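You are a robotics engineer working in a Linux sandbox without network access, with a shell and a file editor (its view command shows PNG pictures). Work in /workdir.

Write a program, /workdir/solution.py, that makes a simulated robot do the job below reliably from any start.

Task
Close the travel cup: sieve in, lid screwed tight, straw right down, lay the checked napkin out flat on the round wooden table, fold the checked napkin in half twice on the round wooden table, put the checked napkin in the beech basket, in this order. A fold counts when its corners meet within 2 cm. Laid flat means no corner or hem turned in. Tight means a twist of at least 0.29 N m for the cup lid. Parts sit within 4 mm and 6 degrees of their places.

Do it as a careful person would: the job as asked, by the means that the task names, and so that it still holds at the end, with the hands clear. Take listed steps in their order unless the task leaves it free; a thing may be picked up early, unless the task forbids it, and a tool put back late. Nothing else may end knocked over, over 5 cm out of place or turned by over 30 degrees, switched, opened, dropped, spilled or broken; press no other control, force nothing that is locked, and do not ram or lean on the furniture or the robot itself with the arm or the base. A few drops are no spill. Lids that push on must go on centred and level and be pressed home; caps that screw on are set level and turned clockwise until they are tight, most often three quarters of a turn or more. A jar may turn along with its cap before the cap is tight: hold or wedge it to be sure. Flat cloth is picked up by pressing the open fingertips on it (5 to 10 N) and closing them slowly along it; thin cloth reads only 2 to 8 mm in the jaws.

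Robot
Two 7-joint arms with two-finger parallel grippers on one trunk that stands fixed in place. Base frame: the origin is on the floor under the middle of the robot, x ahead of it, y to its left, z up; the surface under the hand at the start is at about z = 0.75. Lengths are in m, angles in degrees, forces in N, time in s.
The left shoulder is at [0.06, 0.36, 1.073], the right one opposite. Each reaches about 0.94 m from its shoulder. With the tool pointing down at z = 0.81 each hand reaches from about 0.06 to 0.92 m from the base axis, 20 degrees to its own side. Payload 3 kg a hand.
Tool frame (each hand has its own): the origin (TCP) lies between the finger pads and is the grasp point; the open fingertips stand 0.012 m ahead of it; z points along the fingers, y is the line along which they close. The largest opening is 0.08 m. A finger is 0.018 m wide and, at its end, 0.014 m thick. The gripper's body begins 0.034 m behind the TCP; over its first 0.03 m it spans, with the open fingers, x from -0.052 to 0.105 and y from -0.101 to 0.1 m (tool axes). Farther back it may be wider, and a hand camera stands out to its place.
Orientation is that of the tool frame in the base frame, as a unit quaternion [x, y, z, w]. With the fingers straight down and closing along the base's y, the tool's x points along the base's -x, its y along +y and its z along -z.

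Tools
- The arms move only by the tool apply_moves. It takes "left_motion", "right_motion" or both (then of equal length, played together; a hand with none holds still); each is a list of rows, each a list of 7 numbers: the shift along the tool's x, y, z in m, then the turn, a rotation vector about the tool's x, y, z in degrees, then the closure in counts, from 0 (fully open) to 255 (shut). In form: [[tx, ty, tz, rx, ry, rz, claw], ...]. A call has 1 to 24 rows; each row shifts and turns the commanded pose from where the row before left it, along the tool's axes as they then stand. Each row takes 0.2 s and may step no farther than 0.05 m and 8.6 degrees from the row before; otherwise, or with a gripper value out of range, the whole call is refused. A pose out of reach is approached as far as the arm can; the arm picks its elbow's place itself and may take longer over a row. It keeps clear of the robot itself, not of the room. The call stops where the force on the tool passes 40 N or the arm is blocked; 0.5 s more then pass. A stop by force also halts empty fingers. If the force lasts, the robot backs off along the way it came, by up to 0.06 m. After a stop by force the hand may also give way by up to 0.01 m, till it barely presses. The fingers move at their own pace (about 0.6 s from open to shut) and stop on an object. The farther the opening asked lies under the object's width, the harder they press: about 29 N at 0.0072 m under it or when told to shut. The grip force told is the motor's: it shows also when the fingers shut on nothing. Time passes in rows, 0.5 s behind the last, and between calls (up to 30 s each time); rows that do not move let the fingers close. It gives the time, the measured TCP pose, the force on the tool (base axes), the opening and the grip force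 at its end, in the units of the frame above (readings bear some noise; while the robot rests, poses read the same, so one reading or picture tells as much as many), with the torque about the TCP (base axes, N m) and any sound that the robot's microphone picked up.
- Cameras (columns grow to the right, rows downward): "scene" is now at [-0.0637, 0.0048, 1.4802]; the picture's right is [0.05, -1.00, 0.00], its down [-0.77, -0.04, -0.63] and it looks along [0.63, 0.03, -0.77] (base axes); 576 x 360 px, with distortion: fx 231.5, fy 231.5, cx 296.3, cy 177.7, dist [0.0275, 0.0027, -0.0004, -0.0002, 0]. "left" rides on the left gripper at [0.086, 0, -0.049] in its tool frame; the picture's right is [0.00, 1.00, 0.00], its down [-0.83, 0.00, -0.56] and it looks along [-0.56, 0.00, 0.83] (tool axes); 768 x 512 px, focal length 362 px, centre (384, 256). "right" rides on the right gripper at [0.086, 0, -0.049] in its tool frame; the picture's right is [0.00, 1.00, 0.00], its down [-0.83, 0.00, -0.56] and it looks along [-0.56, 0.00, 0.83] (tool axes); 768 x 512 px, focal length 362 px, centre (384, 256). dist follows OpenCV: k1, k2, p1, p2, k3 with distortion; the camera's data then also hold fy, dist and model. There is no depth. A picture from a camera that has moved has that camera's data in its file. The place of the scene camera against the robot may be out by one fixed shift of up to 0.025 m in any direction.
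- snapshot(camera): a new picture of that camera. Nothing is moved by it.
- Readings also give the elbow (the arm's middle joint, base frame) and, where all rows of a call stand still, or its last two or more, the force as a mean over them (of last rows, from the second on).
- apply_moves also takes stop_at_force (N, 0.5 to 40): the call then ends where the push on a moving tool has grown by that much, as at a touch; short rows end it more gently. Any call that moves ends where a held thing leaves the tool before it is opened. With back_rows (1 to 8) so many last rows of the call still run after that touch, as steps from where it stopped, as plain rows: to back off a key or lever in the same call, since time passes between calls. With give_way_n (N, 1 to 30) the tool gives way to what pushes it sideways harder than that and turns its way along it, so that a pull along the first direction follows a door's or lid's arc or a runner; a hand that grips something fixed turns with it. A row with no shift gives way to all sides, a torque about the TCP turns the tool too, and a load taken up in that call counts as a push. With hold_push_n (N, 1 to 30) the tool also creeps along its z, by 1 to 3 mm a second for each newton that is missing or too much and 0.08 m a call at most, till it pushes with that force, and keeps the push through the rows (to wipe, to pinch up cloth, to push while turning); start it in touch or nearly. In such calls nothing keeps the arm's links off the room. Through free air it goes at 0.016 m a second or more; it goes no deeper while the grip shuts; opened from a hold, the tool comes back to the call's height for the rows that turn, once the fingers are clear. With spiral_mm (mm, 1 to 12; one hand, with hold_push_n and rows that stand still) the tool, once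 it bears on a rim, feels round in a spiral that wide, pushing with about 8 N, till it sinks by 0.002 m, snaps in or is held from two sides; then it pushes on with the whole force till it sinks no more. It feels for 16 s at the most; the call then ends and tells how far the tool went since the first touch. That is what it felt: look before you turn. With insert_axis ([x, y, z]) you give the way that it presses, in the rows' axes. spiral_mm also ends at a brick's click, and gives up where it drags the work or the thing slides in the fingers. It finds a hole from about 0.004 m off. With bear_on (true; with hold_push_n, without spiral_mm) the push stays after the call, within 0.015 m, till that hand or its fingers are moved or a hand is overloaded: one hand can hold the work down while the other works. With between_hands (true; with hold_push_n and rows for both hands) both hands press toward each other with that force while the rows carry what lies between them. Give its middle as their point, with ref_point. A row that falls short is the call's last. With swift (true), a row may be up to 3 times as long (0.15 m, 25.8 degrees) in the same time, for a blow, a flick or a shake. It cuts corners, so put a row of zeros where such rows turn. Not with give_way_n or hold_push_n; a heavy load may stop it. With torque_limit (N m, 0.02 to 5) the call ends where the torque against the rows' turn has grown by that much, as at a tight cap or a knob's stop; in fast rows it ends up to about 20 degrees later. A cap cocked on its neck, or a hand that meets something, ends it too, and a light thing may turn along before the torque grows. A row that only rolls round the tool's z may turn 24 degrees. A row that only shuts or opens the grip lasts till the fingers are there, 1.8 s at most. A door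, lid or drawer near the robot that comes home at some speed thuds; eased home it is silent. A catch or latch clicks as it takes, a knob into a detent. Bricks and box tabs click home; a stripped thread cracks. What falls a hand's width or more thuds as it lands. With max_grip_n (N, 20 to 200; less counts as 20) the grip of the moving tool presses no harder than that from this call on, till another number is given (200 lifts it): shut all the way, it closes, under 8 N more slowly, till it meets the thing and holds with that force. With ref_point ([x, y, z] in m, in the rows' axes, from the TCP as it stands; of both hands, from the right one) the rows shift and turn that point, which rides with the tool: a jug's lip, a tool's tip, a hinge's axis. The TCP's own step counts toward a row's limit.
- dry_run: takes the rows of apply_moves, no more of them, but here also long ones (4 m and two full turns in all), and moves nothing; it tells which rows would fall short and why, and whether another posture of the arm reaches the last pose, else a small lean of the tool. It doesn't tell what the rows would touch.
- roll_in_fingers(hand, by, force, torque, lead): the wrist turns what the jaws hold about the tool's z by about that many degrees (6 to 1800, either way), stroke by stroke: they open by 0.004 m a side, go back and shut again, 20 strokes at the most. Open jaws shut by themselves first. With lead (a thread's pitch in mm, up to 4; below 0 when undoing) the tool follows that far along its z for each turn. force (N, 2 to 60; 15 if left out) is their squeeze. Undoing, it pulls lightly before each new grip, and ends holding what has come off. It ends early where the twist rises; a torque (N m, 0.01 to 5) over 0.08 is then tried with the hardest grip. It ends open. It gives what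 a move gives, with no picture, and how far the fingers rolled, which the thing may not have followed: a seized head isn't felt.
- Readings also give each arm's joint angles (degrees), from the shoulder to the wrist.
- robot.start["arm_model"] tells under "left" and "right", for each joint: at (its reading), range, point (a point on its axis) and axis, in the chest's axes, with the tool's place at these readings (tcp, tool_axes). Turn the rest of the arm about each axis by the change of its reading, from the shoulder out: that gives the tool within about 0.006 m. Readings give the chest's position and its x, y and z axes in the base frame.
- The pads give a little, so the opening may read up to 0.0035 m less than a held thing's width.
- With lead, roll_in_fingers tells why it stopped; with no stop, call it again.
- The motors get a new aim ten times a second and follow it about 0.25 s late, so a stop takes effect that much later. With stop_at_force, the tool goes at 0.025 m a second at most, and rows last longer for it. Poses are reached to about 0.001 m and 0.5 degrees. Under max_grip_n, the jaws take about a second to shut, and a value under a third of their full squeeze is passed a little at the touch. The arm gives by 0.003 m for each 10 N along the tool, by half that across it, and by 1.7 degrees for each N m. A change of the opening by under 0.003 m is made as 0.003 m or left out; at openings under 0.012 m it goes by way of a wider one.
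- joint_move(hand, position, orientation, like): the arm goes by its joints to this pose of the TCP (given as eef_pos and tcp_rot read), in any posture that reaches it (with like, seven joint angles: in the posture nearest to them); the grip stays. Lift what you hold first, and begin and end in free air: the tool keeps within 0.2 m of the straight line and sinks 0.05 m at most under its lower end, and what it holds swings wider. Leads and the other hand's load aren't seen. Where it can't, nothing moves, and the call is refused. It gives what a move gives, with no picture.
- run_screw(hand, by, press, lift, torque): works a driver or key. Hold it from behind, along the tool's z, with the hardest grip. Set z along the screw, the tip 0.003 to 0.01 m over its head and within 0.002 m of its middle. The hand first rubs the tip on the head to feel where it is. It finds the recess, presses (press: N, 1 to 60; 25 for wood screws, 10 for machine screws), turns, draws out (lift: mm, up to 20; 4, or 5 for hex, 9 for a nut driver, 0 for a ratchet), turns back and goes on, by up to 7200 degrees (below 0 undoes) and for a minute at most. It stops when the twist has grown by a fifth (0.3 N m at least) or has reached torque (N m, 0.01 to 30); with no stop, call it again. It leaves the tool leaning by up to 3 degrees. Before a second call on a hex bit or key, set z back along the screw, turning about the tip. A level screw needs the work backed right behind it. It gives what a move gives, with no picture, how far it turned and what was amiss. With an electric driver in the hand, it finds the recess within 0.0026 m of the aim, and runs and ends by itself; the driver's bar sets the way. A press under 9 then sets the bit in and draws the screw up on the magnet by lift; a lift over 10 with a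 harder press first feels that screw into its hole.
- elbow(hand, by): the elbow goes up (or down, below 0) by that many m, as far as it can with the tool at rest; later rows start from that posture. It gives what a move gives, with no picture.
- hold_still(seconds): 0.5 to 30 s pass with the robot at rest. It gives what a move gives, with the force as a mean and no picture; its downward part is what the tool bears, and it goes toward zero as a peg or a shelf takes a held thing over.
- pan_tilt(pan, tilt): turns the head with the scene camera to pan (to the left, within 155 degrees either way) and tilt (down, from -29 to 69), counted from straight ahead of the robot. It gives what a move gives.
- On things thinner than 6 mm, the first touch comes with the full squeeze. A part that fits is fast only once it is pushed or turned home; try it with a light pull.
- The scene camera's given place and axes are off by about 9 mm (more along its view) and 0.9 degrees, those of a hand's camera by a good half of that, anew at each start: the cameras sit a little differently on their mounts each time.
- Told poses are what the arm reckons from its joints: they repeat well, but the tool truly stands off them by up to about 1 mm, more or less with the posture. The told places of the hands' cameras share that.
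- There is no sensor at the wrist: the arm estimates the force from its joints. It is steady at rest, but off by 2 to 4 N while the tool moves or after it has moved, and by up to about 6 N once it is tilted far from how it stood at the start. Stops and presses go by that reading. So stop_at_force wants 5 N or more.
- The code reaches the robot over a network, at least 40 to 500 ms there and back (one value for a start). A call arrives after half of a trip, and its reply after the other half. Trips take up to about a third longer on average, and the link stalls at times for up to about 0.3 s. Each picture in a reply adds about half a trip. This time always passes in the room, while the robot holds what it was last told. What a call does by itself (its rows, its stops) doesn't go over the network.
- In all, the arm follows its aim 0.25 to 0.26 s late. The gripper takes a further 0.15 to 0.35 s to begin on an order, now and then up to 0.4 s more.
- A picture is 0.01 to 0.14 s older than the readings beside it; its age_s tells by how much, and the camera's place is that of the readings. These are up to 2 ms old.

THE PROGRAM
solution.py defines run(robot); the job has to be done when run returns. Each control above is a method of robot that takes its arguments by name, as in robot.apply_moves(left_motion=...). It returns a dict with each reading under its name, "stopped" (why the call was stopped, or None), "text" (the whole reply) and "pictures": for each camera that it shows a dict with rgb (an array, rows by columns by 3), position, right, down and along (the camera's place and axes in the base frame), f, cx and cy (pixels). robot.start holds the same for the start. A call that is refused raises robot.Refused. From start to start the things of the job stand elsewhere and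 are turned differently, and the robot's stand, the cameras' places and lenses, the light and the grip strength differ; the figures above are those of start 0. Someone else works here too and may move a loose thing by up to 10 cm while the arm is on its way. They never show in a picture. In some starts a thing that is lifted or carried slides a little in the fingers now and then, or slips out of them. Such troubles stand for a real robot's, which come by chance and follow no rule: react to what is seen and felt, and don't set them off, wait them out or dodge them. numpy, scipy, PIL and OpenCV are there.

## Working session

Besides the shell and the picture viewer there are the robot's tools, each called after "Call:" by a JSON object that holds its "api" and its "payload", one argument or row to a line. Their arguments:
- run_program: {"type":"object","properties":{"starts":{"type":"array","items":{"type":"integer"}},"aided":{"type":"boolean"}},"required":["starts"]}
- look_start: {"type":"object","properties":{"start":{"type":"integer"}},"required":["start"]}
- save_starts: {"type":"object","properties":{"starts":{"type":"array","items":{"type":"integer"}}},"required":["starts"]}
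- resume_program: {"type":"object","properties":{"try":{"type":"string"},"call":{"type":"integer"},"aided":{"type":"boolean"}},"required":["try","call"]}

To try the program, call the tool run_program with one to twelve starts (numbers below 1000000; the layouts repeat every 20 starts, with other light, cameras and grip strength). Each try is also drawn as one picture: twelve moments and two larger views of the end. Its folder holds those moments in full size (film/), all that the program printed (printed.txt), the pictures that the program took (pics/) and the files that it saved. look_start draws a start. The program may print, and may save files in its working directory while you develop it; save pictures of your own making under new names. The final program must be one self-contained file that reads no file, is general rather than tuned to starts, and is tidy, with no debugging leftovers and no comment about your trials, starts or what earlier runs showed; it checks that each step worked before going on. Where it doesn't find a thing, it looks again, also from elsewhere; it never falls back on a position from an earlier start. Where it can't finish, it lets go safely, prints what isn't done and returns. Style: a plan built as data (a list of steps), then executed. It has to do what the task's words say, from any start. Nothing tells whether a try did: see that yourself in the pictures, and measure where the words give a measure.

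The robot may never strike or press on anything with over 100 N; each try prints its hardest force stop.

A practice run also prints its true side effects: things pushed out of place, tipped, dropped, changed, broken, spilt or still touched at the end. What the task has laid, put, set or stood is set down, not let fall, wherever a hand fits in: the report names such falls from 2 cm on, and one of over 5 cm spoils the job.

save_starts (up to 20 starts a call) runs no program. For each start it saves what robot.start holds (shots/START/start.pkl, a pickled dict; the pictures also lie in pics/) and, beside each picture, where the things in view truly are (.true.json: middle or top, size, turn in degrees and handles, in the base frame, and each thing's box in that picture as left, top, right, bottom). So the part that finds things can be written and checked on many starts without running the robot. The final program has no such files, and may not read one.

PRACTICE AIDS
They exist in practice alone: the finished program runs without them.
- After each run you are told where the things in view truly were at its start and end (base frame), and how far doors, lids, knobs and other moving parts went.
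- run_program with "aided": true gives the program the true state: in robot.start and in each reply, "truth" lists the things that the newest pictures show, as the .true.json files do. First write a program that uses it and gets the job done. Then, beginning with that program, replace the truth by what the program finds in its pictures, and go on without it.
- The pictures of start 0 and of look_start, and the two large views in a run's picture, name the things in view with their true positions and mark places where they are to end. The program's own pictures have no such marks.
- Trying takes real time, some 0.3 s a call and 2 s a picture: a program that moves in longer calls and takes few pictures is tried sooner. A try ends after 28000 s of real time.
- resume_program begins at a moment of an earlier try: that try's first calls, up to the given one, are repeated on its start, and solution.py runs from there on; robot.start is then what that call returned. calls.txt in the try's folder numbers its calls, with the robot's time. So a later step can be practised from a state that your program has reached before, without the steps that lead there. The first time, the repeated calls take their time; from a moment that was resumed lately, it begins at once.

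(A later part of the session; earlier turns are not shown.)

```bash
cd /workdir; cat src/h_cloth.py; cat tmp/x38.py
```

```text
# ---------------------------------------------------------------- the napkin's steps

TOUCH = TABLE + 0.016
HELD = TABLE + 0.028
HALF = NAPKIN / 2
BASKET_FLOOR = TABLE + 0.005


def square_outline(long, wide):
    corners = rectangle(long, wide, 0.001)
    return np.vstack([corners[::8], hull(corners, corners[:, :2], 40)[0]])


def best_choice(cost, bounds):
    return differential_evolution(cost, bounds, popsize=8, maxiter=40, tol=0, atol=3e-5, polish=False, seed=0).x


def side_by_side(middle, z, azimuth, half, pitch=0.0, splay=0.0, **more):
    """Waypoints for both hands, abreast of each other and with their cameras outward.

    `pitch` leans the fingers forward; `splay` leans the wrists apart, the right one 3 degrees less than the left.
    """
    forward, left = unit(azimuth), unit(azimuth + 90)
    leans = {"left": -splay * left, "right": max(splay - 3, 0) * left}
    return {hand: dict(to=at(middle + SIDE[hand] * half * left, z), azimuth=azimuth + 90 * SIDE[hand],
                       lean=pitch * forward + leans[hand], **more) for hand in HANDS}


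def by_hand(*stages):
    """Turn stages that give each hand a waypoint into a list of waypoints for each hand."""
    return {hand: [stage[hand] for stage in stages] for hand in stages[0]}


class NapkinWork:
    """Flattens, folds and stows the napkin.

    The work is done in a lane: the free square of the table that lies nearest to the robot.
    """

    CORNER_INSET, CORNER_SPAN = 0.013, 0.04
    PINCH_INSET, PINCH_SPAN, PINCH_PUSH = 0.011, 0.06, 12
    END_INSET, END_SPAN, END_PUSH, END_TILT = 0.015, 0.078, 22, 0.7
    FLAP, CARRY = 0.065, 0.055
    STROKE_PUSH = 14
    UNROLL = [(-0.05, -0.046, 0.8), (-0.05, -0.015, 0.8, 4), (-0.05, 0.03, 10, 6), (-0.05, 0.03, 10)]
    IRON = [(-0.05, 0.03, 0, 3), (-0.05, 0.03, -5, 2), (0, 0.03, -8, 5), (0, 0.03, -8), (0, 0.03, 0.8, 2),
            (0, 0.06, 0.8, 4), (0, 0.06, -1, 2), (0, 0.06, -1, 3)]
    OVERHANG, EDGE_LEAN, EDGE_GAP = 0.044, 50, 0.012

    def __init__(self, arms, scene):
        self.arms, self.scene = arms, scene
        self.centre, self.azimuth, self.seen, self.white = None, 0.0, None, {}
        self.fold_azimuth, self.loose_corner, self.floor, self.elbow = 0.0, None, TABLE, ELBOW_UP

    # -- looking

    def lane(self, along, across=0.0, z=TABLE):
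        return at(self.centre + along * unit(self.azimuth) + across * unit(self.azimuth + 90), z)

    def choose_lane(self):
        square, near = square_outline(NAPKIN, NAPKIN), self.scene.napkin_place

        def cost(choice):
            gap = self.scene.free(placed(square, np.r_[choice[:2], 0, 0, 0, choice[2]])).min()
            return -min(gap, 0.012) + 0.02 * length(choice[:2]) + 1e-4 * abs(choice[2])

        choice = best_choice(cost, [(near[0] - 0.15, near[0] + 0.15), (near[1] - 0.2, near[1] + 0.2), (-20, 20)])
        self.centre, self.azimuth = at(choice, TABLE), choice[2]

    def napkin_in(self, view, height=0.001):
        others, colour = (self.scene.bodies().values(), pale) if self.floor == TABLE else ((), unwooden)
        return Napkin(view, self.scene.napkin_place, others, self.floor + height, colour)

    def look(self, target=None, distance=0.42, height=0.001):
        """Look down on the whole napkin with the right hand, from elsewhere if the first view misses some of it."""
        target = self.lane(0) if target is None else at(target, TABLE)
        self.keep_left_clear()
        self.set_elbow(ELBOW_UP)
        self.seen = None
        for farther in (0.0, 0.05, 0.12):
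            sight = looking_at(target, distance + farther, self.azimuth + 180, 24, 10)
            view = self.scene.view_from("right", dict(sight, jaws=OPEN))
            for name in ("tray", "basket", "lid"):
                self.scene.watch(view, name)
            try:
                self.seen = self.napkin_in(view, height)
            except Failed:
                continue
            target = self.scene.napkin_place = self.seen.middle
            if self.seen.whole:
                break
        if self.seen is None:
            raise Failed("the napkin is not to be seen")
        return self.seen

    def keep_left_clear(self):
        rest = self.lane(-0.15, 0.41, 1.0)
        if self.arms.place("left")[1] < rest[1] - 0.02:
            self.scene.travel("left", dict(to=rest, azimuth=90, lean=LEVEL, jaws=OPEN))

    def set_elbow(self, elbow):
        if elbow != self.elbow:
            self.scene.travel("right", dict(to=(0.47, -0.46, 1.0), azimuth=270, lean=LEVEL, jaws=OPEN))
            self.arms.swing("right", elbow)
            self.elbow = elbow

    # -- handling

    def land(self, spots, push=8):
        """Set the fingertips down on their spots."""
        for hand, spot in spots.items():
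            self.scene.travel(hand, dict(spot, z=TABLE + 0.085))
        self.arms.move({hand: [dict(z=spot["to"][2] + 0.02), dict(z=spot["to"][2], rows=2)]
                        for hand, spot in spots.items()})
        self.arms.press({hand: [dict(rows=4)] for hand in spots}, push)

    def slide(self, spot, azimuth, jaws, *way):
        """Draw the cloth over the table under the right hand's fingertips."""
        self.land({"right": dict(to=at(spot, TOUCH), azimuth=azimuth, lean=LEVEL, jaws=jaws)})
        self.arms.press({"right": [*way, dict(rows=1)]}, 8.5, step=0.012, turn=4)
        self.arms.go("right", dict(z=TABLE + 0.07))

    def take_up(self, spots, closing, push):
        """Land, close the jaws along the cloth and lift it a little; `closing` gives a hand's next waypoints."""
        arms = self.arms
        self.land(spots)
        for _ in range(4):
            if not arms.feel({hand: closing(hand) for hand in spots}, hold_push_n=push, max_grip_n=20):
                break
        arms.each(spots, dict(z=HELD, lean=LEVEL), dict(rows=2), max_grip_n=200)
        self.check_grip(spots)

    def check_grip(self, hands=HANDS):
        if not all(0.0008 < self.arms.width(hand) < 0.007 for hand in hands):
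            raise Failed("the cloth is not in the jaws")

    def scoop(self, hems, inward, span, push=12, tilt=2, z=TOUCH):
        """Take hems: one finger pins the cloth while the other comes from the bare table and gathers it."""
        def closing(hand):
            left = max(self.arms.width(hand) - 0.013, 0)
            gather = dict(jaws=0.013 if left else 0, by=left / 2 * inward, rows=1 + int(left / 0.0045))
            return [gather, dict(jaws=0, by=0.004 * inward * (self.arms.width(hand) > 0.005)), dict(rows=2)]

        spots = {}
        for hand, hem in hems.items():
            spot = reaching(hand, at(hem + (span / 2 - 0.003) * inward, z), heading(inward) + 90 * SIDE[hand],
                            np.cross(inward, UP), 0.004)
            spots[hand] = dict(spot, lean=spot["lean"] + tilt * inward, jaws=span)
        self.take_up(spots, closing, push)

    def between_hands(self):
        """The middle between the hands, the direction square to their line, and half their spacing."""
        left, right = map(self.arms.place, HANDS)
        return (left + right) / 2, heading(left - right) - 90, length(left - right) / 2

    def carrying(self, keys, step, hinged=False):
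        """Waypoints for both hands through keys of (middle, height, azimuth, half spacing), leaning as reach asks."""
        keys = np.array([np.r_[middle[:2], rest] for middle, *rest in keys])
        ways = {hand: [] for hand in HANDS}
        for before, after in zip(keys, keys[1:]):
            count = 1 + int((length((after - before)[:3]) + 0.003 * abs(after - before)[3]) / step)
            for key in np.linspace(before, after, count + 1)[1:]:
                for hand, pose in side_by_side(at(key), *key[2:]).items():
                    ways[hand].append(reaching(hand, pose["to"], pose["azimuth"], unit(key[3]) if hinged else None))
        return ways

    def carry(self, *keys, step=0.025, hinged=False):
        self.arms.move(self.carrying(keys, step, hinged), step=1.5 * step)
        self.check_grip()

    def lift_off(self):
        self.arms.move({hand: [dict(by=0.05 * UP), dict(by=0.09 * UP + 0.04 * unit(self.azimuth + 135 * SIDE[hand]))]
                        for hand in HANDS})

    # -- laying it out flat

    def open_corner(self, napkin, hand, partner=None):
        """The open corner that suits a hand best; with a partner, one that shares a hem with it."""
        corners = [corner for corner in napkin.corners() if corner.doubt < 0.45
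                   and (partner is None or (corner.white_hems - partner.white_hems) % 2)]
        if not corners:
            raise Failed("no corner of the napkin lies open")
        return min(corners, key=lambda corner: length(corner.tip - self.lane(-HALF, SIDE[hand] * HALF)) + corner.doubt / 3)

    def draw_out(self, napkin):
        """Draw a corner out of the heap, to where the left hand can take it."""
        corner, toward = self.open_corner(napkin, "left"), unit(self.azimuth + 105)
        spot = corner.tip + 0.028 * unit(corner.inward)
        least = 0.11 if napkin.area < 0.6 * NAPKIN ** 2 else 0.0
        way = next((way for way in np.arange(least, 0.3, 0.005) if spare_reach(
            "left", dict(to=spot + way * toward + 0.01 * UP, azimuth=60, lean=LEVEL)) > 0.012), least)
        if way:
            self.slide(spot, corner.inward - 90, 0.012, dict(by=way * toward))
        return bool(way)

    def take_corner(self, hand, corner):
        inward = corner.inward + 45 * SIDE[hand]
        self.scoop({hand: corner.tip + self.CORNER_INSET * unit(inward - 90 * SIDE[hand])}, unit(inward), self.CORNER_SPAN)

    def drape(self):
        """Lift the held hem till the napkin hangs free, then lay it down from its far hem toward the robot."""
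        arms, azimuth, half = self.arms, self.azimuth, HALF - self.CORNER_INSET
        middle, start, now = self.between_hands()
        top = (self.lane(-0.06), TABLE + 0.37, azimuth)
        self.carry((middle, HELD, start, now), (middle, TABLE + 0.05, start, min(now, half - 0.012)),
                   (self.lane(-0.07), TABLE + 0.17, azimuth, half - 0.012), (*top, half - 0.012), step=0.03)
        arms.feel(self.carrying([(*top, half - 0.012), (*top, half + 0.002)], 0.025), stop_at_force=5)
        half, far = self.between_hands()[2] - 0.002, 0.17
        while spare_reach("left", reaching("left", self.lane(far, half, TABLE + 0.31), 90)) < 0.003:
            far -= 0.005
        curve = [(self.lane(far - back), TABLE + height, azimuth, half) for back, height in (
            (0, 0.335), (0.003, 0.30), (0.135, 0.195), (0.24, 0.095), (0.298, 0.05), (0.313, 0.035))]
        self.carry((*top, half), curve[0], step=0.03)
        arms.each(HANDS, dict(rows=3))
        self.carry(*curve)
        arms.each(HANDS, dict(jaws=0.06, by=-0.025 * unit(azimuth), rows=5), dict(rows=1), dict(z=TABLE + 0.06), step=0.01)
        self.lift_off()

    def flatten(self):
        self.choose_lane()
        napkin = self.look()
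        if self.draw_out(napkin):
            napkin = self.look()
        first = self.open_corner(napkin, "left")
        near = self.open_corner(napkin, "right", first).tip
        self.scene.travel("right", dict(to=self.lane(-0.02, -0.2, 1.0), azimuth=self.azimuth + 230))
        self.take_corner("left", first)
        view = self.scene.view_from("right", looking_at(at(near, TABLE), 0.30, self.azimuth + 230, 20, 8))
        self.take_corner("right", self.open_corner(self.napkin_in(view), "right", first))
        self.drape()
        far_left, far_right = self.look().quad(self.azimuth)[:2]
        far, forward = (far_left + far_right) / 2, unit(self.azimuth)
        pull = self.lane(HALF) - far
        pull += max(0.02 - pull @ forward, 0) * forward
        skew = wrap(heading(far_left - far_right) - 90 - self.azimuth)
        self.slide(far - 0.03 * forward, self.azimuth + 180, OPEN, dict(by=at(pull), turn=-skew, rows=2))

    def is_flat(self):
        napkin = self.look()
        tips = np.array([corner.tip for corner in napkin.corners() if corner.doubt < 0.6]).reshape(-1, 3)
        quad = napkin.quad(self.azimuth)
        sharp = all(length(tips - corner).min(initial=1) < 0.015 for corner in quad)
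        return sharp and napkin.checks >= 98 and length(quad - np.roll(quad, 1, 0)).min() > NAPKIN - 0.015

    # -- the first fold

    def midline_spots(self, napkin):
        """Where the hands pinch the two ends of the line that halves the napkin."""
        far_left, far_right, near_right, near_left = napkin.quad(self.azimuth)
        left, back = normed(far_left + near_left - far_right - near_right), normed(near_left - far_left)
        self.white = {"far": napkin.has_white_hem(-back), "left": napkin.has_white_hem(left)}
        ends = {}
        for hand, far, near in (("left", far_left, near_left), ("right", far_right, near_right)):
            outward, along = SIDE[hand] * left, normed(near - far)
            end = napkin.edge((far + near) / 2 - 0.04 * outward, outward)
            ends[hand] = end + napkin.seam(end, along, -outward, self.white["far"]) * along
        left = normed(ends["left"] - ends["right"])
        return {hand: dict(to=at(end - self.PINCH_INSET * SIDE[hand] * left, TOUCH + 0.001),
                           azimuth=heading(SIDE[hand] * left), lean=LEVEL, jaws=self.PINCH_SPAN)
                for hand, end in ends.items()}

    def margin(self, stages, obstacles, berth=0.0):
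        """The least room, in reach and beyond a berth from the things about, that the hands have at these waypoints."""
        return min(min(spare_reach(hand, pose), clearance(obstacles, pose) - berth)
                   for stage in stages for hand, pose in stage.items())

    def tent_curve(self, along, across, skew):
        """The keys by which the napkin, hanging from its midline, is laid down that far from the usual place."""
        azimuth, hang = self.azimuth + skew, HALF - self.PINCH_SPAN / 2 + 0.012
        end = self.lane(along - hang - 0.01, across)
        sweep = [(hang + 0.04, hang + 0.045), (hang + 0.04, hang + 0.015)]
        slope = [(height + 0.016, height) for height in np.linspace(hang - 0.012, 0.045, 6)]
        return [(end + ahead * unit(azimuth), TABLE + height, azimuth)
                for ahead, height in [*sweep, *slope, (0.01, 0.03), (0, 0.022)]]

    def tent_cost(self, along, across, skew, obstacles):
        curve = self.tent_curve(along, across, skew)
        end, _, azimuth = curve[-1]
        stages = [{hand: dict(reaching(hand, pose["to"], pose["azimuth"], unit(azimuth)), jaws=0)
                   for hand, pose in side_by_side(*key, HALF - self.PINCH_INSET).items()} for key in curve]
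        pitches = np.array([pose["lean"] @ unit(azimuth) for stage in stages for pose in stage.values()])
        strip = placed(square_outline(HALF, NAPKIN), np.r_[end + 0.055 * unit(azimuth), 0, 0, azimuth])
        gap = min(self.margin(stages, obstacles), self.scene.free(strip, 0.015).min())
        return (-min(gap, 0.008) + 0.01 * (abs(along) + abs(across))
< truncated lines 286-345 >
...rn])
            gaps = self.scene.free(places[:, None] + turned, overhang).min(1)
            worth = np.minimum(gaps, 0.012) - 0.1 * length(places - straight)
            way.append(dict(to=places[worth.argmax(), :2], turn=turn / 9))
        self.slide(start[0], start[1] + grip_turn, OPEN, *way)

    def turn_strip(self, napkin):
        """Turn the strip end on to the robot and slide it to where both hands can fold it."""
        obstacles = self.scene.obstacles()
        obstacles = obstacles[length((obstacles - self.centre)[:, :2]) < 0.35]
        along, across, skew, _ = best_choice(
            lambda c: self.fold_cost(self.lane(c[0], c[1]), self.azimuth + c[2], c[3], obstacles),
            [(-0.04, 0.12), (-0.09, 0.09), (-12, 12), (0, 0.2)])
        quad, self.fold_azimuth = napkin.quad(self.azimuth), self.azimuth + skew
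        start = (quad.mean(0), heading(quad[0] + quad[3] - quad[1] - quad[2]))
        self.glide(square_outline(NAPKIN + 0.01, HALF + 0.005), start, (self.lane(along, across), self.fold_azimuth), 270)

    def fold_twice(self):
        """Take the strip's near end by both corners and lay it on the far end."""
        arms = self.arms
        self.turn_strip(self.seen)
        napkin = self.look()
        far_left, far_right, near_right, near_left = quad = napkin.quad(self.fold_azimuth)
        azimuth = self.fold_azimuth = heading(far_left + far_right - near_left - near_right)
        forward, left, obstacles = unit(azimuth), unit(azimuth + 90), self.scene.obstacles()
        drag = min(np.arange(0, 0.2, 0.004), key=lambda drag: self.fold_cost(quad.mean(0), azimuth, drag, obstacles))
        hems, far = {}, {}
        for hand, near_corner, far_corner in (("right", near_right, far_right), ("left", near_left, far_left)):
            outward = SIDE[hand] * left
            side = napkin.edge(near_corner + 0.04 * (forward - outward), outward, 0.035)
            hems[hand] = napkin.edge(side - self.END_INSET * outward, -forward)
            far[hand] = far_corner - drag * forward
        self.set_elbow(ELBOW_OUT)
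        self.scoop(hems, forward, self.END_SPAN, self.END_PUSH, self.END_TILT, TOUCH + 0.001)
        middle, start, half = self.between_hands()
        middle, half = middle - drag * forward, half - 0.0005

        def goal():
            """The middle between the hands, and their azimuth, that lay the held corners on the far ones."""
            middle = (far["left"] + far["right"]) / 2 - self.FLAP * forward
            wanted = (far["right"] - middle) @ left + self.END_INSET + half
            return middle + wanted * left, azimuth + np.clip(wrap(heading(far["left"] - far["right"]) - 90 - azimuth), -6, 6)

        place, end = goal()
        arms.move(by_hand(side_by_side(middle + 0.7 * drag * forward, HELD, start, half, 0, 5),
                          side_by_side(middle, HELD, start, half, -6, 6),
                          side_by_side(middle + 0.01 * forward, HELD + 0.007, start, half, -6, 6),
                          side_by_side(middle + self.CARRY * forward, HELD + self.CARRY, start, half, 0, 6),
                          side_by_side(place - self.CARRY * forward, TOUCH + self.CARRY, end, half, 0, 6),
                          side_by_side(place - 0.028 * forward, TOUCH + 0.03, end, half, 4, 4),
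                          {hand: dict(rows=2) for hand in HANDS}), step=0.015)
        self.check_grip()
        for hand in HANDS:
            tip = self.napkin_in(self.scene.view(hand), 0.003).tip(far[hand], unit(azimuth + 45 * SIDE[hand]))
            far[hand] = far[hand] if tip is None else tip
        place, end = goal()
        self.lay_flap(place, end, half)
        self.loose_corner = far["right"]
        self.keep_left_clear()
        for across in (0, half - 0.005, -half):
            self.stroke(place + across * unit(end + 90), end, self.UNROLL + self.IRON)

    def lay_flap(self, place, azimuth, half):
        """Pin the held end down and let go of it; the gathered hem is left as a roll."""
        arms, forward = self.arms, unit(azimuth)

        def hands(along, z, **more):
            return side_by_side(place + along * forward, z, azimuth, half, 4, 3, **more)

        arms.move(by_hand(hands(-0.001, TOUCH + 0.005), hands(0, TOUCH + 0.003, rows=2)), step=0.015)
        arms.press({hand: [dict(rows=4)] for hand in HANDS}, 6)
        arms.press({hand: [dict(jaws=0.04, by=0.019 * forward + 0.001 * UP, rows=4), dict(rows=2)] for hand in HANDS}, 6)
        arms.move(by_hand(hands(0.018, TOUCH + 0.009, rows=2, jaws=0.04), hands(0.018, TOUCH + 0.06)), step=0.015)
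        self.lift_off()

    def stroke(self, place, azimuth, stances):
        """Walk the right hand's fingers over the cloth: one pins it while the other strokes on.

        A stance gives how far ahead of the place the two fingers are, and their lean toward the azimuth.
        """
        arms, forward = self.arms, unit(azimuth)

        def stance(z, behind, ahead, pitch, rows=1):
            slope, jaws = np.sin(np.radians(pitch)), ahead - behind
            shift = (behind + jaws / 2 - 0.012 * slope) * forward + (jaws / 2 + 0.01) * abs(slope) * UP
            return dict(to=at(place, z) + shift, azimuth=azimuth - 90, lean=pitch * forward, jaws=jaws, rows=rows)

        self.land({"right": stance(TOUCH + 0.003, *stances[0])}, self.STROKE_PUSH)
        z = arms.aim["right"][2] - stance(0, *stances[0])["to"][2]
        arms.press({"right": [stance(z, *key) for key in stances[1:]]}, self.STROKE_PUSH)
        arms.go("right", dict(by=0.01 * UP), dict(z=TOUCH + 0.06))

    def packet(self):
        """Look straight down on the corner at which the napkin's own four corners lie; returns the packet's quad."""
        napkin = self.look(self.loose_corner + 0.035 * unit(self.fold_azimuth + 135), 0.32, 0.005)
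        quad = napkin.quad(self.fold_azimuth)
        self.loose_corner, self.fold_azimuth = quad[1], heading(quad[3] - quad[1]) - 135
        return quad

    def is_folded_twice(self):
        quad = self.packet()
        return length(quad - np.roll(quad, 1, 0)).max() < HALF + 0.035 and self.seen.checks >= 22

    # -- into the basket

    def stow(self):
        """Take the packet by its four corners together and lay it along a diagonal of the basket."""
        self.find_basket()
        edge, inward = self.slide_to_edge(self.packet())
        self.take_at_edge(edge, inward)
        self.lay_in_basket(inward)

    def find_basket(self):
        scene = self.scene
        sight = looking_at(scene.place("basket"), 0.36, self.azimuth + 180, 24, 10)
        if not scene.refind([scene.view_from("right", sight)], "basket"):
            raise Failed("the basket is not to be seen")

    def under_edge(self, edge, inward, out, height, jaws=OPEN, **more):
        """The waypoint with the right hand's lower fingertip that far outside the table's edge and above it."""
        pose = dict(azimuth=inward + 90, lean=self.EDGE_LEAN * unit(inward), jaws=jaws, **more)
        tip = edge - out * unit(inward) + height * UP
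        return dict(pose, to=tip + tool_axes(pose["azimuth"], pose["lean"]) @ (0, jaws / 2, -0.012))

    def slide_to_edge(self, quad):
        """Slide the packet till its loose corners hang over the table's edge; returns that place and the way in."""
        table, square = self.scene.place("table"), square_outline(HALF + 0.008, HALF + 0.008)
        to_middle, toward = length(quad[1] - quad.mean(0)), heading(SHOULDER["right"] - table)

        def layout(bearing, skew):
            edge, inward = table + TABLE_RADIUS * unit(bearing), bearing - 180 + skew
            return edge, inward, edge + (to_middle - self.OVERHANG) * unit(inward)

        def cost(choice):
            edge, inward, middle = layout(*choice)
            room = self.scene.free(placed(square, np.r_[middle, 0, 0, inward - 135]), 0.08).min()
            reach = spare_reach("right", self.under_edge(edge, inward, 0.045, 0))
            return -min(room, 0.012) - 0.15 * min(reach, 0.08) + 5e-5 * abs(choice[1])

        edge, inward, middle = layout(*best_choice(cost, [(toward % 360 + 5, toward % 360 + 45), (-10, 18)]))
        start = (quad.mean(0), self.fold_azimuth)
        self.glide(square, start, (middle, wrap(inward - 135, self.fold_azimuth - 90)), 225, 0.08)
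        return edge, inward

    def take_at_edge(self, edge, inward):
        """Hook the lower finger under the hanging corners, raise them and shut the jaws on them."""
        arms, at_edge = self.arms, partial(self.under_edge, edge, inward)
        self.scene.travel("right", dict(to=edge + 0.2 * UP + 0.05 * unit(inward), azimuth=inward + 90, jaws=OPEN))
        arms.swing("right", ELBOW_IN, at_edge(0.03, 0.11))
        arms.go("right", at_edge(0.045, 0.05), at_edge(0.048, -0.052), dict(rows=1))
        arms.feel({"right": [at_edge(0.007, -0.052)]}, stop_at_force=6)
        arms.go("right", at_edge(0.008, -0.03), at_edge(0.01, -0.012), at_edge(self.EDGE_GAP, 0.002), dict(rows=1),
                step=0.008)
        arms.go("right", at_edge(self.EDGE_GAP, 0.002, 0.013, rows=10), at_edge(self.EDGE_GAP, 0.002, 0), dict(rows=2),
                max_grip_n=200)
        arms.go("right", dict(by=0.04 * UP + 0.005 * unit(inward)), step=0.015)
        self.check_grip(["right"])

    def lay_in_basket(self, inward):
        arms, basket, flap = self.arms, self.scene.place("basket"), self.OVERHANG - self.EDGE_GAP
        hang = HALF * np.sqrt(2) - flap + 0.004
        top, near = TOUCH + hang, flap - 0.105

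        def laying(azimuth):
            return [reaching("right", at(basket + along * unit(azimuth), z), azimuth + 90) for along, z in (
                (0.135, top + 0.055), (0.135, top), (near + 0.025, TABLE + 0.055), (near, TABLE + 0.035))]

        azimuth = wrap(self.scene.poses["basket"][5] + 45, inward, 90)
        arms.go("right", dict(by=0.5 * hang * unit(inward), z=top + 0.05, lean=LEVEL), dict(rows=3), step=0.02)
        way = laying(azimuth)
        arms.go("right", way[0], dict(rows=4), *way[1:], step=0.015, turn=5)
        self.check_grip(["right"])
        arms.go("right", dict(jaws=0.03, by=-0.012 * unit(azimuth), rows=6), dict(rows=2), dict(z=TABLE + 0.1))
        self.floor, self.scene.napkin_place = BASKET_FLOOR, basket
        self.loose_corner, self.fold_azimuth = basket - 0.12 * unit(azimuth), azimuth - 135

    def is_stowed(self):
        if not self.is_folded_twice():
            return False
        pose = self.scene.poses["basket"]
        inside = (self.seen.outline - pose[:3]) @ np.stack([unit(pose[5]), unit(pose[5] + 90)], 1)
        return np.abs(inside).max() < 0.114

    def let_go(self):
        """Set down whatever cloth the hands hold, open them and raise them."""
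        arms = self.arms
        for hand in HANDS:
            if 0.0008 < arms.width(hand) < 0.02 and arms.aim[hand][2] > HELD + 0.03:
                arms.feel({hand: [dict(z=HELD + 0.03)]}, stop_at_force=10)
        arms.feel({hand: [dict(jaws=0.05), dict(rows=3), dict(z=max(arms.aim[hand][2], 0.88))] for hand in HANDS})

C0=[(-.05,-.046,.8),(-.05,-.015,.8,4),(-.05,.03,.8,6),(-.05,.03,.8)]
C1=[(-.05,-.046,.8),(-.05,-.015,.8,4),(-.05,.03,10,6),(-.05,.03,10)]
C2=[(-.05,-.046,.8),(-.05,-.022,.8,3),(-.05,.005,12,4),(-.05,.03,16,4),(-.05,.03,16)]
# unroll stroke, wipe (hands, height), order of strokes
V={0:(C0,'',0,'mlr'),2:(C1,'',0,'mlr'),3:(C2,'',0,'mlr'),6:(C1,'r',.016,'mlr'),8:(C0,'lr',.016,'mlr'),14:(C1,'lr',.011,'mlr'),
   1:(C1,'',0,'rlr'),4:(C0,'',0,'rlr'),5:(C2,'',0,'mlr'),9:(C1,'lr',.021,'mlr'),10:(C1,'',0,'mlr'),15:(C0,'r',.011,'mlr')}
def virtual(scene):
    ob=scene.obstacles
    def obstacles(*but):
        keep=dict(scene.poses); real=ob(*but)
        if 'cup' not in keep: return real
        for nm,z in(('sieve',.889),('lid',.893),('straw',.948)): scene.poses[nm]=np.r_[at(scene.place('cup'),z),0,0,0]
        both=np.vstack([ob(*but),real[real[:,2]>.9]]); scene.poses.update(keep); return both
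    scene.obstacles=obstacles; scene.watch=lambda *a:None
def tweak(plan,spy,arms,scene,cup,n,sid):
    unroll,wipe,height,order=V[sid]; virtual(scene); K={}
    def rel(tag,hand='right'):
        scene.view(hand); T=spy.T if spy.T is not None else np.zeros((4,3)); f=unit(K['az']); log('REL',tag,mm([[(p-T[0])@f,(p-T[0])@np.cross(UP,f),p[2]-.751] for p in T[1:]]),'A',mm((T[0]+spy.O-K['place'])@f))
    def lay_flap(place,azimuth,half):
        K.update(place=place,az=azimuth,half=half,i=0); forward=unit(azimuth)
        def hands(along,z,**more): return side_by_side(place+along*forward,z,azimuth,half,4,3,**more)
        arms.move(by_hand(hands(-.001,TOUCH+.005),hands(0,TOUCH+.003,rows=2)),step=.015)
        arms.press({h:[dict(rows=4)] for h in HANDS},6); rel('pinned')
        W=[h for h in HANDS if h[0] in wipe and clearance(scene.obstacles(),dict(hands(.075,TOUCH+.02)[h],jaws=.06))>.003]; log('WIPE',W)
        J={h:.06 if h in W else .04 for h in HANDS}
        arms.press({h:[dict(jaws=J[h],by=(J[h]/2-.001)*forward+.001*UP,rows=5),dict(rows=2)] for h in HANDS},6); rel('open'); scene.view('left')
        if W:
            arms.move({h:[hands(.029+a,TOUCH+.004+b*height,jaws=.06,rows=2)[h] for a,b in((0,.25),(.012,.65),(.028,1),(.045,1.1))] for h in W},step=.015); rel('wiped'); scene.view('left')
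        arms.move({h:[dict(by=.005*UP,rows=2),dict(z=TOUCH+.06)] for h in HANDS},step=.015)
        n.lift_off()
    def stroke(place,azimuth,stances):
        i=K['i']; K['i']+=1; forward=unit(azimuth); place=K['place']+{'m':0,'l':K['half']-.005,'r':-K['half']}[order[i]]*unit(azimuth+90)
        def stance(z,behind,ahead,pitch,rows=1):
            slope,jaws=np.sin(np.radians(pitch)),ahead-behind
            shift=(behind+jaws/2-.012*slope)*forward+(jaws/2+.01)*abs(slope)*UP
            return dict(to=at(place,z)+shift,azimuth=azimuth-90,lean=pitch*forward,jaws=jaws,rows=rows)
        n.land({'right':stance(TOUCH+.003,*unroll[0])},n.STROKE_PUSH); rel(order[i]+'0')
        z=arms.aim['right'][2]-stance(0,*unroll[0])['to'][2]
        for j,part in enumerate((unroll[1:2],unroll[2:],n.IRON)):
            arms.press({'right':[stance(z,*k) for k in part]},n.STROKE_PUSH); z=arms.aim['right'][2]-stance(0,*part[-1])['to'][2]; rel(order[i]+str(j+1))
        arms.go('right',dict(by=.01*UP),dict(z=TOUCH+.06)); rel(order[i]+'up')
        if i<2: scene.view_from('right',looking_at(K['place']+.02*forward,.24,270,10,10))
    def cg(hands=HANDS):
        if not all(.0008<arms.width(h)<.016 for h in hands): raise Failed('the cloth is not in the jaws')
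        if n.loose_corner is not None: scene.view('right')
    take=n.take_at_edge
    def tk(edge,inward):
        log('EDGE',mm(edge-spy.O),round(inward)); scene.view_from('right',looking_at(edge+.03*unit(inward),.3,inward+90,24,10)); take(edge,inward)
    n.lay_flap,n.stroke,n.check_grip,n.take_at_edge=lay_flap,stroke,cg,tk
    return plan
def run(robot): practise(robot,tweak,skip=SKIP)
SKIP=('sieve','lid','straw','even')
```

```bash
cd /workdir; sed -n 282,348p src/h_cloth.py; for k in 6 14 9 15; do echo == $k; grep -E "REL|WIPE" runs/038_start$k/log.txt | cut -c1-140; done
```

```text
        pitches = np.array([pose["lean"] @ unit(azimuth) for stage in stages for pose in stage.values()])
        strip = placed(square_outline(HALF, NAPKIN), np.r_[end + 0.055 * unit(azimuth), 0, 0, azimuth])
        gap = min(self.margin(stages, obstacles), self.scene.free(strip, 0.015).min())
        return (-min(gap, 0.008) + 0.01 * (abs(along) + abs(across))
                + 1e-4 * (abs(skew) + 0.5 * pitches.max() - 2 * min(pitches.min() + 8, 0)))

    def fold_once(self):
        """Lift the napkin by its midline, so that both halves hang alike, and lay it down toward the robot."""
        arms, forward, obstacles = self.arms, unit(self.azimuth), self.scene.obstacles()
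        spots = self.midline_spots(self.seen)
        back = max(np.arange(0, 0.1, 0.005), key=lambda back: min(0.003, self.margin(
            [{hand: dict(spot, to=spot["to"] - back * forward) for hand, spot in spots.items()}], obstacles)) - back / 15)
        if back:
            spot = self.seen.quad(self.azimuth)[2:].mean(0) + 0.03 * forward
            while min(spare_reach("right", dict(to=at(spot - back * forward, TOUCH), azimuth=180, lean=LEVEL)),
                      self.scene.free(spot - back * forward)) < 0.005:
                spot += 0.005 * forward
            self.slide(spot, self.azimuth + 180, OPEN, dict(by=-back * forward, rows=2))
            spots = self.midline_spots(self.look())
        curve = self.tent_curve(*best_choice(lambda choice: self.tent_cost(*choice, obstacles),
                                             [(-0.03, 0.06), (-0.03, 0.03), (-12, 12)]))
        self.take_up(dict(reversed(spots.items())), lambda hand: [dict(jaws=0), dict(rows=2)], self.PINCH_PUSH)
        middle, start, half = self.between_hands()
        curve, half = [(*key, half - 0.0005) for key in curve], half - 0.0005
        forward = unit(curve[0][2])
        self.carry((middle, HELD, start, half), (middle, curve[0][1], start, half), curve[0], step=0.02, hinged=True)
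        arms.each(HANDS, dict(rows=3))
        self.carry(*curve, step=0.015, hinged=True)
        arms.each(HANDS, dict(jaws=0.03, by=-0.013 * forward - 0.001 * UP, rows=3),
                  dict(by=-self.PINCH_SPAN / 3 * forward + 0.003 * UP, rows=2), dict(z=TABLE + 0.05), step=0.012)
        self.lift_off()

    def is_folded_once(self):
        napkin = self.look(self.lane(-0.06), 0.34, 0.002)
        far, right, _, left = length((quad := napkin.quad(self.azimuth)) - np.roll(quad, -1, 0))
        return far < NAPKIN + 0.022 and max(left, right) < HALF + 0.022 and napkin.checks >= 45

    # -- the second fold

    def fold_stages(self, near, azimuth, drag):
        """The hands' waypoints that matter when the strip's end at `near` is scooped, drawn back and carried over."""
        forward, half = unit(azimuth), HALF / 2 + 0.005 - self.END_INSET
        goal = near + (NAPKIN - drag - self.FLAP) * forward
        stages = [(near + 0.036 * forward, TOUCH, 0, 0, OPEN), (near + (self.FLAP - drag) * forward, HELD, -6, 6, 0),
                  (near + (self.FLAP - drag + self.CARRY) * forward, HELD + self.CARRY, 0, 6, 0),
                  (goal - self.CARRY * forward, TOUCH + self.CARRY, 0, 6, 0), (goal + 0.02 * forward, TOUCH, 4, 3, 0.04),
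                  (goal + 0.02 * forward, TOUCH + 0.05, 4, 3, 0.04)]
        return [side_by_side(place, z, azimuth, half, pitch, splay, jaws=jaws) for place, z, pitch, splay, jaws in stages]

    def fold_cost(self, middle, azimuth, drag, obstacles):
        forward = unit(azimuth)
        strip = placed(square_outline(NAPKIN + 0.01, HALF + 0.005), np.r_[middle, 0, 0, azimuth])
        packet = placed(square_outline(HALF + 0.01, HALF + 0.01), np.r_[middle + (HALF / 2 - drag) * forward, 0, 0, azimuth])
        gap = min(self.scene.free(np.vstack([strip, packet])).min(),
                  self.margin(self.fold_stages(middle - HALF * forward, azimuth, drag), obstacles, 0.012))
        return -min(gap, 0.008) + 0.025 * drag - 0.018 * middle[0] + 1e-4 * abs(azimuth - self.azimuth)

    def glide(self, outline, start, goal, grip_turn, overhang=0.02):
        """Slide the folded cloth past the things about; `start` and `goal` each give its middle and its azimuth."""
        way, turn = [], goal[1] - start[1]
        for share in np.linspace(0, 1, 10)[1:]:
            straight = start[0] + share * (goal[0] - start[0])
            places = grid(straight, 0.06 * (share < 1), 0.004).reshape(-1, 3)
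            turned = placed(outline, [0, 0, 0, 0, 0, start[1] + share * turn])
            gaps = self.scene.free(places[:, None] + turned, overhang).min(1)
            worth = np.minimum(gaps, 0.012) - 0.1 * length(places - straight)
            way.append(dict(to=places[worth.argmax(), :2], turn=turn / 9))
== 6
REL pinned [[-66,-4,4],[-65,-1,3],[-6,7,0]] A 66
WIPE ['right']
REL open [[-61,-3,16],[-65,0,5],[-6,7,0]] A 67
REL wiped [[-14,6,37],[-65,2,12],[-6,7,0]] A 67
REL m0 [[-60,-3,15],[-65,0,8],[-6,7,0]] A 67
REL m1 [[-59,-2,16],[-65,1,8],[-7,7,0]] A 66
REL m2 [[4,-3,3],[-3,2,20],[-7,7,0]] A 65
REL m3 [[4,-4,3],[-12,63,48],[-7,6,0]] A 72
REL mup [[4,-4,1],[8,6,1],[-7,7,0]] A 72
REL l0 [[4,-4,1],[9,8,1],[-7,7,0]] A 72
REL l1 [[5,-4,1],[8,5,2],[-6,7,0]] A 70
REL l2 [[5,-4,1],[9,7,2],[-6,7,0]] A 69
REL l3 [[4,-4,1],[7,4,2],[-7,6,0]] A 72
REL lup [[4,-4,1],[7,4,2],[-7,6,0]] A 72
REL r0 [[4,-4,1],[7,4,2],[-7,6,0]] A 72
REL r1 [[4,-4,1],[7,5,2],[-7,7,0]] A 72
REL r2 [[4,-4,1],[6,4,2],[-7,7,0]] A 69
REL r3 [[5,-4,0],[8,4,1],[-6,7,-1]] A 69
REL rup [[4,-4,1],[8,4,2],[-6,7,0]] A 69
== 14
REL pinned [[-67,1,4],[-67,3,3],[-7,6,0]] A 67
WIPE ['right']
REL open [[-63,-2,10],[-67,2,10],[-7,6,0]] A 68
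REL wiped [[-20,-1,32],[-32,5,13],[-7,6,0]] A 68
REL m0 [[-57,-1,23],[-56,4,19],[-7,6,0]] A 68
REL m1 [[-57,0,22],[-57,5,19],[-7,6,0]] A 67
REL m2 [[1,-2,3],[-7,3,5],[-8,6,0]] A 65
REL m3 [[1,-3,1],[-5,3,3],[-7,7,0]] A 69
REL mup [[0,-3,1],[-4,2,3],[-7,7,0]] A 70
REL l0 [[1,-2,1],[-4,3,3],[-6,7,0]] A 69
REL l1 [[1,-3,1],[-5,2,3],[-7,7,0]] A 67
REL l2 [[1,-3,1],[-5,2,3],[-7,6,0]] A 66
REL l3 [[1,-2,1],[-5,2,3],[-6,7,0]] A 69
REL lup [[1,-2,1],[-5,2,3],[-6,7,0]] A 69
REL r0 [[0,-3,1],[-7,1,3],[-7,6,0]] A 69
REL r1 [[0,-3,1],[-7,0,3],[-7,6,0]] A 71
REL r2 [[0,-3,1],[-7,1,3],[-7,6,0]] A 67
REL r3 [[0,-3,0],[-1,1,0],[-7,6,-1]] A 68
REL rup [[0,-3,1],[-3,0,3],[-7,6,0]] A 68
== 9
REL pinned [[-55,12,19],[-56,18,17],[-4,8,0]] A 56
WIPE ['right']
REL open [[-38,7,16],[-58,15,17],[-4,7,0]] A 59
REL wiped [[-21,6,18],[-17,18,25],[-4,7,0]] A 59
REL m0 [[-34,6,19],[-51,16,30],[-4,7,0]] A 59
REL m1 [[-31,6,19],[-46,16,31],[-3,8,0]] A 58
REL m2 [[-4,7,9],[-11,5,6],[-4,7,0]] A 56
REL m3 [[-1,7,3],[-10,4,2],[-4,8,0]] A 55
REL mup [[-2,6,6],[-11,4,3],[-4,8,0]] A 55
REL l0 [[-2,6,6],[-11,4,4],[-4,8,0]] A 55
REL l1 [[-2,7,5],[-11,5,3],[-4,8,0]] A 54
REL l2 [[-2,6,5],[-12,5,3],[-4,8,0]] A 53
REL l3 [[-2,6,5],[-12,4,3],[-4,8,0]] A 56
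REL lup [[-2,6,6],[-11,4,3],[-3,8,0]] A 55
REL r0 [[-2,6,6],[-11,4,3],[-3,8,0]] A 55
REL r1 [[-2,6,5],[-11,4,4],[-4,7,0]] A 55
REL r2 [[-2,6,4],[-11,3,3],[-4,7,0]] A 52
REL r3 [[-3,5,6],[-9,2,4],[-4,6,0]] A 52
REL rup [[-2,5,5],[-8,2,4],[-4,7,0]] A 51
== 15
REL pinned [[-62,8,16],[-61,13,11],[-6,2,0]] A 61
WIPE ['right']
REL open [[-44,4,18],[-61,12,9],[-7,2,0]] A 62
REL wiped [[-17,5,17],[-63,8,9],[-7,2,0]] A 62
REL m0 [[-24,3,18],[-63,8,9],[-7,2,0]] A 62
REL m1 [[-24,4,18],[-68,11,6],[-7,3,0]] A 60
REL m2 [[-18,6,18],[-21,4,17],[-7,2,0]] A 62
REL m3 [[-14,6,16],[-19,4,15],[-7,2,0]] A 71
REL mup [[-16,6,17],[-20,4,16],[-7,2,0]] A 71
REL l0 [[-15,6,17],[-20,4,16],[-7,2,0]] A 71
REL l1 [[-15,5,17],[-20,3,16],[-7,2,0]] A 68
REL l2 [[-15,5,16],[-20,3,16],[-7,2,0]] A 69
REL l3 [[-15,6,17],[-20,4,16],[-7,3,0]] A 73
REL lup [[-15,6,17],[-21,4,16],[-7,3,0]] A 73
REL r0 [[-15,6,17],[-21,4,17],[-7,3,0]] A 73
REL r1 [[-15,5,17],[-20,3,16],[-6,2,0]] A 74
REL r2 [[-11,3,11],[-15,5,15],[-7,2,0]] A 78
REL r3 [[-8,2,0],[-8,3,1],[-7,1,-1]] A 80
REL rup [[-10,2,10],[-12,2,10],[-7,1,0]] A 80
```

```bash
cd /workdir; cut -c1-200 runs/038_start8/log.txt | tail -30; echo; cut -c1-200 runs/038_start10/log.txt | tail -30
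```

```text
#39 t92 travel<land<take_up l[438,-249,835] F[2,-2,0] T0.14 w0.04 g0 q[31,52,34,85,-35,52,-44] 
#40 t94 land<take_up<scoop l[437,-250,766] F[1,-2,1] T0.19 w0.04 g0 q[34,59,31,82,-38,47,-43] 
#41 t96 land<take_up<scoop l[438,-250,762] F[0,1,9] T0.09 w0.0405 g1 q[34,60,31,82,-38,47,-43] 
#42 t99 take_up<scoop<take_corner l[454,-261,762] F[-2,0,12] T-0.04 w0.0023 g22 q[35,62,30,77,-37,48,-45] 
#43 t101 take_up<scoop<take_corner l[453,-258,774] F[2,-2,0] T0.0 w0.0023 g22 q[35,62,32,76,-36,53,-46] 
#44 t103 travel<flatten<_run_code r[517,-512,973] F[0,-1,0] T0.0 w0.08 g0 q[-6,1,-7,131,-21,58,-50] 
#45 PIC right flatten<_run_code<_run_module_as_main [[648,-325,755],[647,-405,751],[495,-530,764],[459,-250,763]] 0.41 0.803
#46 t108 travel<land<take_up r[499,-508,835] F[2,-2,0] T0.1 w0.04 g0 q[-19,12,0,145,5,22,-162] 
#47 t109 land<take_up<scoop r[500,-508,767] F[0,1,0] T0.05 w0.04 g0 q[-20,24,2,142,6,13,-163] 
#48 t111 land<take_up<scoop r[501,-508,764] F[1,-1,6] T0.03 w0.0398 g0 q[-20,25,1,142,5,13,-163] 
#49 t114 take_up<scoop<take_corner r[512,-495,764] F[-3,-3,11] T-0.05 w0.0 g17 q[-18,26,1,141,5,13,-160] 
#50 t116 take_up<scoop<take_corner r[511,-495,776] F[0,-3,0] T-0.02 w0.0 g18 q[-14,23,-2,141,3,16,-157] 
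Traceback (most recent call last):
  File "solution.py", line 1378, in take_corner
    self.scoop({hand: corner.tip + self.CORNER_INSET * unit(inward - 90 * SIDE[hand])}, unit(inward), self.CORNER_SPAN)
    ~~~~~~~~~~^^^^^^^^^^^^^^^^^^^^^^^^^^^^^^^^^^^^^^^^^^^^^^^^^^^^^^^^^^^^^^^^^^^^^^^^^^^^^^^^^^^^^^^^^^^^^^^^^^^^^^^^^
  File "solution.py", line 1329, in scoop
    self.take_up(spots, closing, push)
    ~~~~~~~~~~~~^^^^^^^^^^^^^^^^^^^^^^
  File "solution.py", line 1311, in take_up
    self.check_grip(spots)
    ~~~~~~~~~~~~~~~^^^^^^^
  File "solution.py", line 1877, in cg
    if not all(.0008<arms.width(h)<.016 for h in hands): raise Failed('the cloth is not in the jaws')
                                                         ^^^^^^^^^^^^^^^^^^^^^^^^^^^^^^^^^^^^^^^^^^^^
<run_path>.Failed: the cloth is not in the jaws

SAY Could not lay the napkin out flat: the cloth is not in the jaws
#51 t119 let_go<_run_code<_run_module_as_main l[454,-258,880] F[1,-3,0] T0.16 w0.0499 g0 q[32,51,35,78,-31,60,-48] r[510,-495,880] F[-1,-1,0] T0.14 w0.0501 g0 q[-14,6,-2,143,0,30,-156] 
SAY undone 4 t 119

#91 t201 travel<look<fold_twice r[607,-368,1090] F[-1,-1,0] T-0.01 w0.0798 g0 q[61,-3,-51,115,2,90,10] 
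#92 PIC right look<fold_twice<_run_code [[741,-498,763],[409,-488,751],[412,-506,757],[730,-472,758]] 0.51 0.773
#93 t206 travel<set_elbow<fold_twice r[569,-560,999] F[0,1,2] T-0.04 w0.0798 g0 q[54,-39,-66,145,-41,61,-73] 
#94 t212 swing<set_elbow<fold_twice r[570,-560,999] F[-1,1,1] T-0.14 w0.0798 g0 q[-109,74,108,141,-66,89,-55] 
#95 t216 travel<land<take_up r[446,-495,835] F[-1,0,3] T0.19 w0.0798 g0 q[-124,21,103,170,-48,29,-66] 
#96 t219 travel<land<take_up l[428,-345,835] F[-1,0,2] T0.04 w0.0801 g0 q[53,38,14,101,-14,42,-14] 
#97 t221 land<take_up<scoop l[428,-345,768] F[-2,0,0] T-0.02 w0.0801 g0 q[55,46,12,99,-16,36,-13] r[446,-494,768] F[-2,-1,8] T0.15 w0.0795 g0 q[-56,16,33,165,-58,12,-57] 
#98 t222 land<take_up<scoop l[428,-345,763] F[-4,5,9] T-0.01 w0.0801 g0 q[55,47,12,99,-16,36,-13] r[446,-494,768] F[-1,-1,7] T-0.02 w0.0795 g0 q[-55,16,32,165,-59,11,-56] 
#99 t226 take_up<scoop<fold_twice l[463,-348,764] F[-1,0,-1] T-0.05 w0.0033 g33 q[53,49,12,94,-16,37,-16] r[482,-493,764] F[-7,0,27] T0.03 w0.0 g8 q[-53,20,33,160,-56,14,-57] stopped in row 18 (right 
#100 t228 take_up<scoop<fold_twice l[464,-351,763] F[-3,0,0] T-0.11 w0.0036 g21 q[53,49,12,94,-16,37,-15] r[482,-493,764] F[-3,-2,10] T-0.03 w0.0 g8 q[-52,20,32,160,-58,12,-55] stopped in row 4 (right
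#101 t229 take_up<scoop<fold_twice l[466,-354,763] F[-2,-1,16] T0.01 w0.0036 g21 q[53,49,12,94,-17,36,-15] r[483,-493,764] F[-5,-3,33] T-0.01 w0.0 g8 q[-52,20,31,159,-60,12,-54] 
#102 t230 take_up<scoop<fold_twice l[465,-352,773] F[-2,-1,0] T-0.19 w0.0033 g33 q[52,49,13,93,-15,40,-17] r[483,-493,780] F[-1,0,1] T0.34 w0.0 g8 q[-53,16,32,162,-59,9,-54] 
Traceback (most recent call last):
  File "solution.py", line 1557, in fold_twice
    self.scoop(hems, forward, self.END_SPAN, self.END_PUSH, self.END_TILT, TOUCH + 0.001)
    ~~~~~~~~~~^^^^^^^^^^^^^^^^^^^^^^^^^^^^^^^^^^^^^^^^^^^^^^^^^^^^^^^^^^^^^^^^^^^^^^^^^^^
  File "solution.py", line 1329, in scoop
    self.take_up(spots, closing, push)
    ~~~~~~~~~~~~^^^^^^^^^^^^^^^^^^^^^^
  File "solution.py", line 1311, in take_up
    self.check_grip(spots)
    ~~~~~~~~~~~~~~~^^^^^^^
  File "solution.py", line 1877, in cg
    if not all(.0008<arms.width(h)<.016 for h in hands): raise Failed('the cloth is not in the jaws')
                                                         ^^^^^^^^^^^^^^^^^^^^^^^^^^^^^^^^^^^^^^^^^^^^
<run_path>.Failed: the cloth is not in the jaws

SAY Could not fold the napkin twice: the cloth is not in the jaws
#103 t234 let_go<_run_code<_run_module_as_main l[465,-351,819] F[0,0,0] T-0.26 w0.0495 g0 q[51,44,14,94,-14,44,-17] r[482,-494,847] F[-2,1,0] T-0.03 w0.0498 g0 q[-122,17,104,167,-45,24,-66]  left hand
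SAY undone 2 t 234
```

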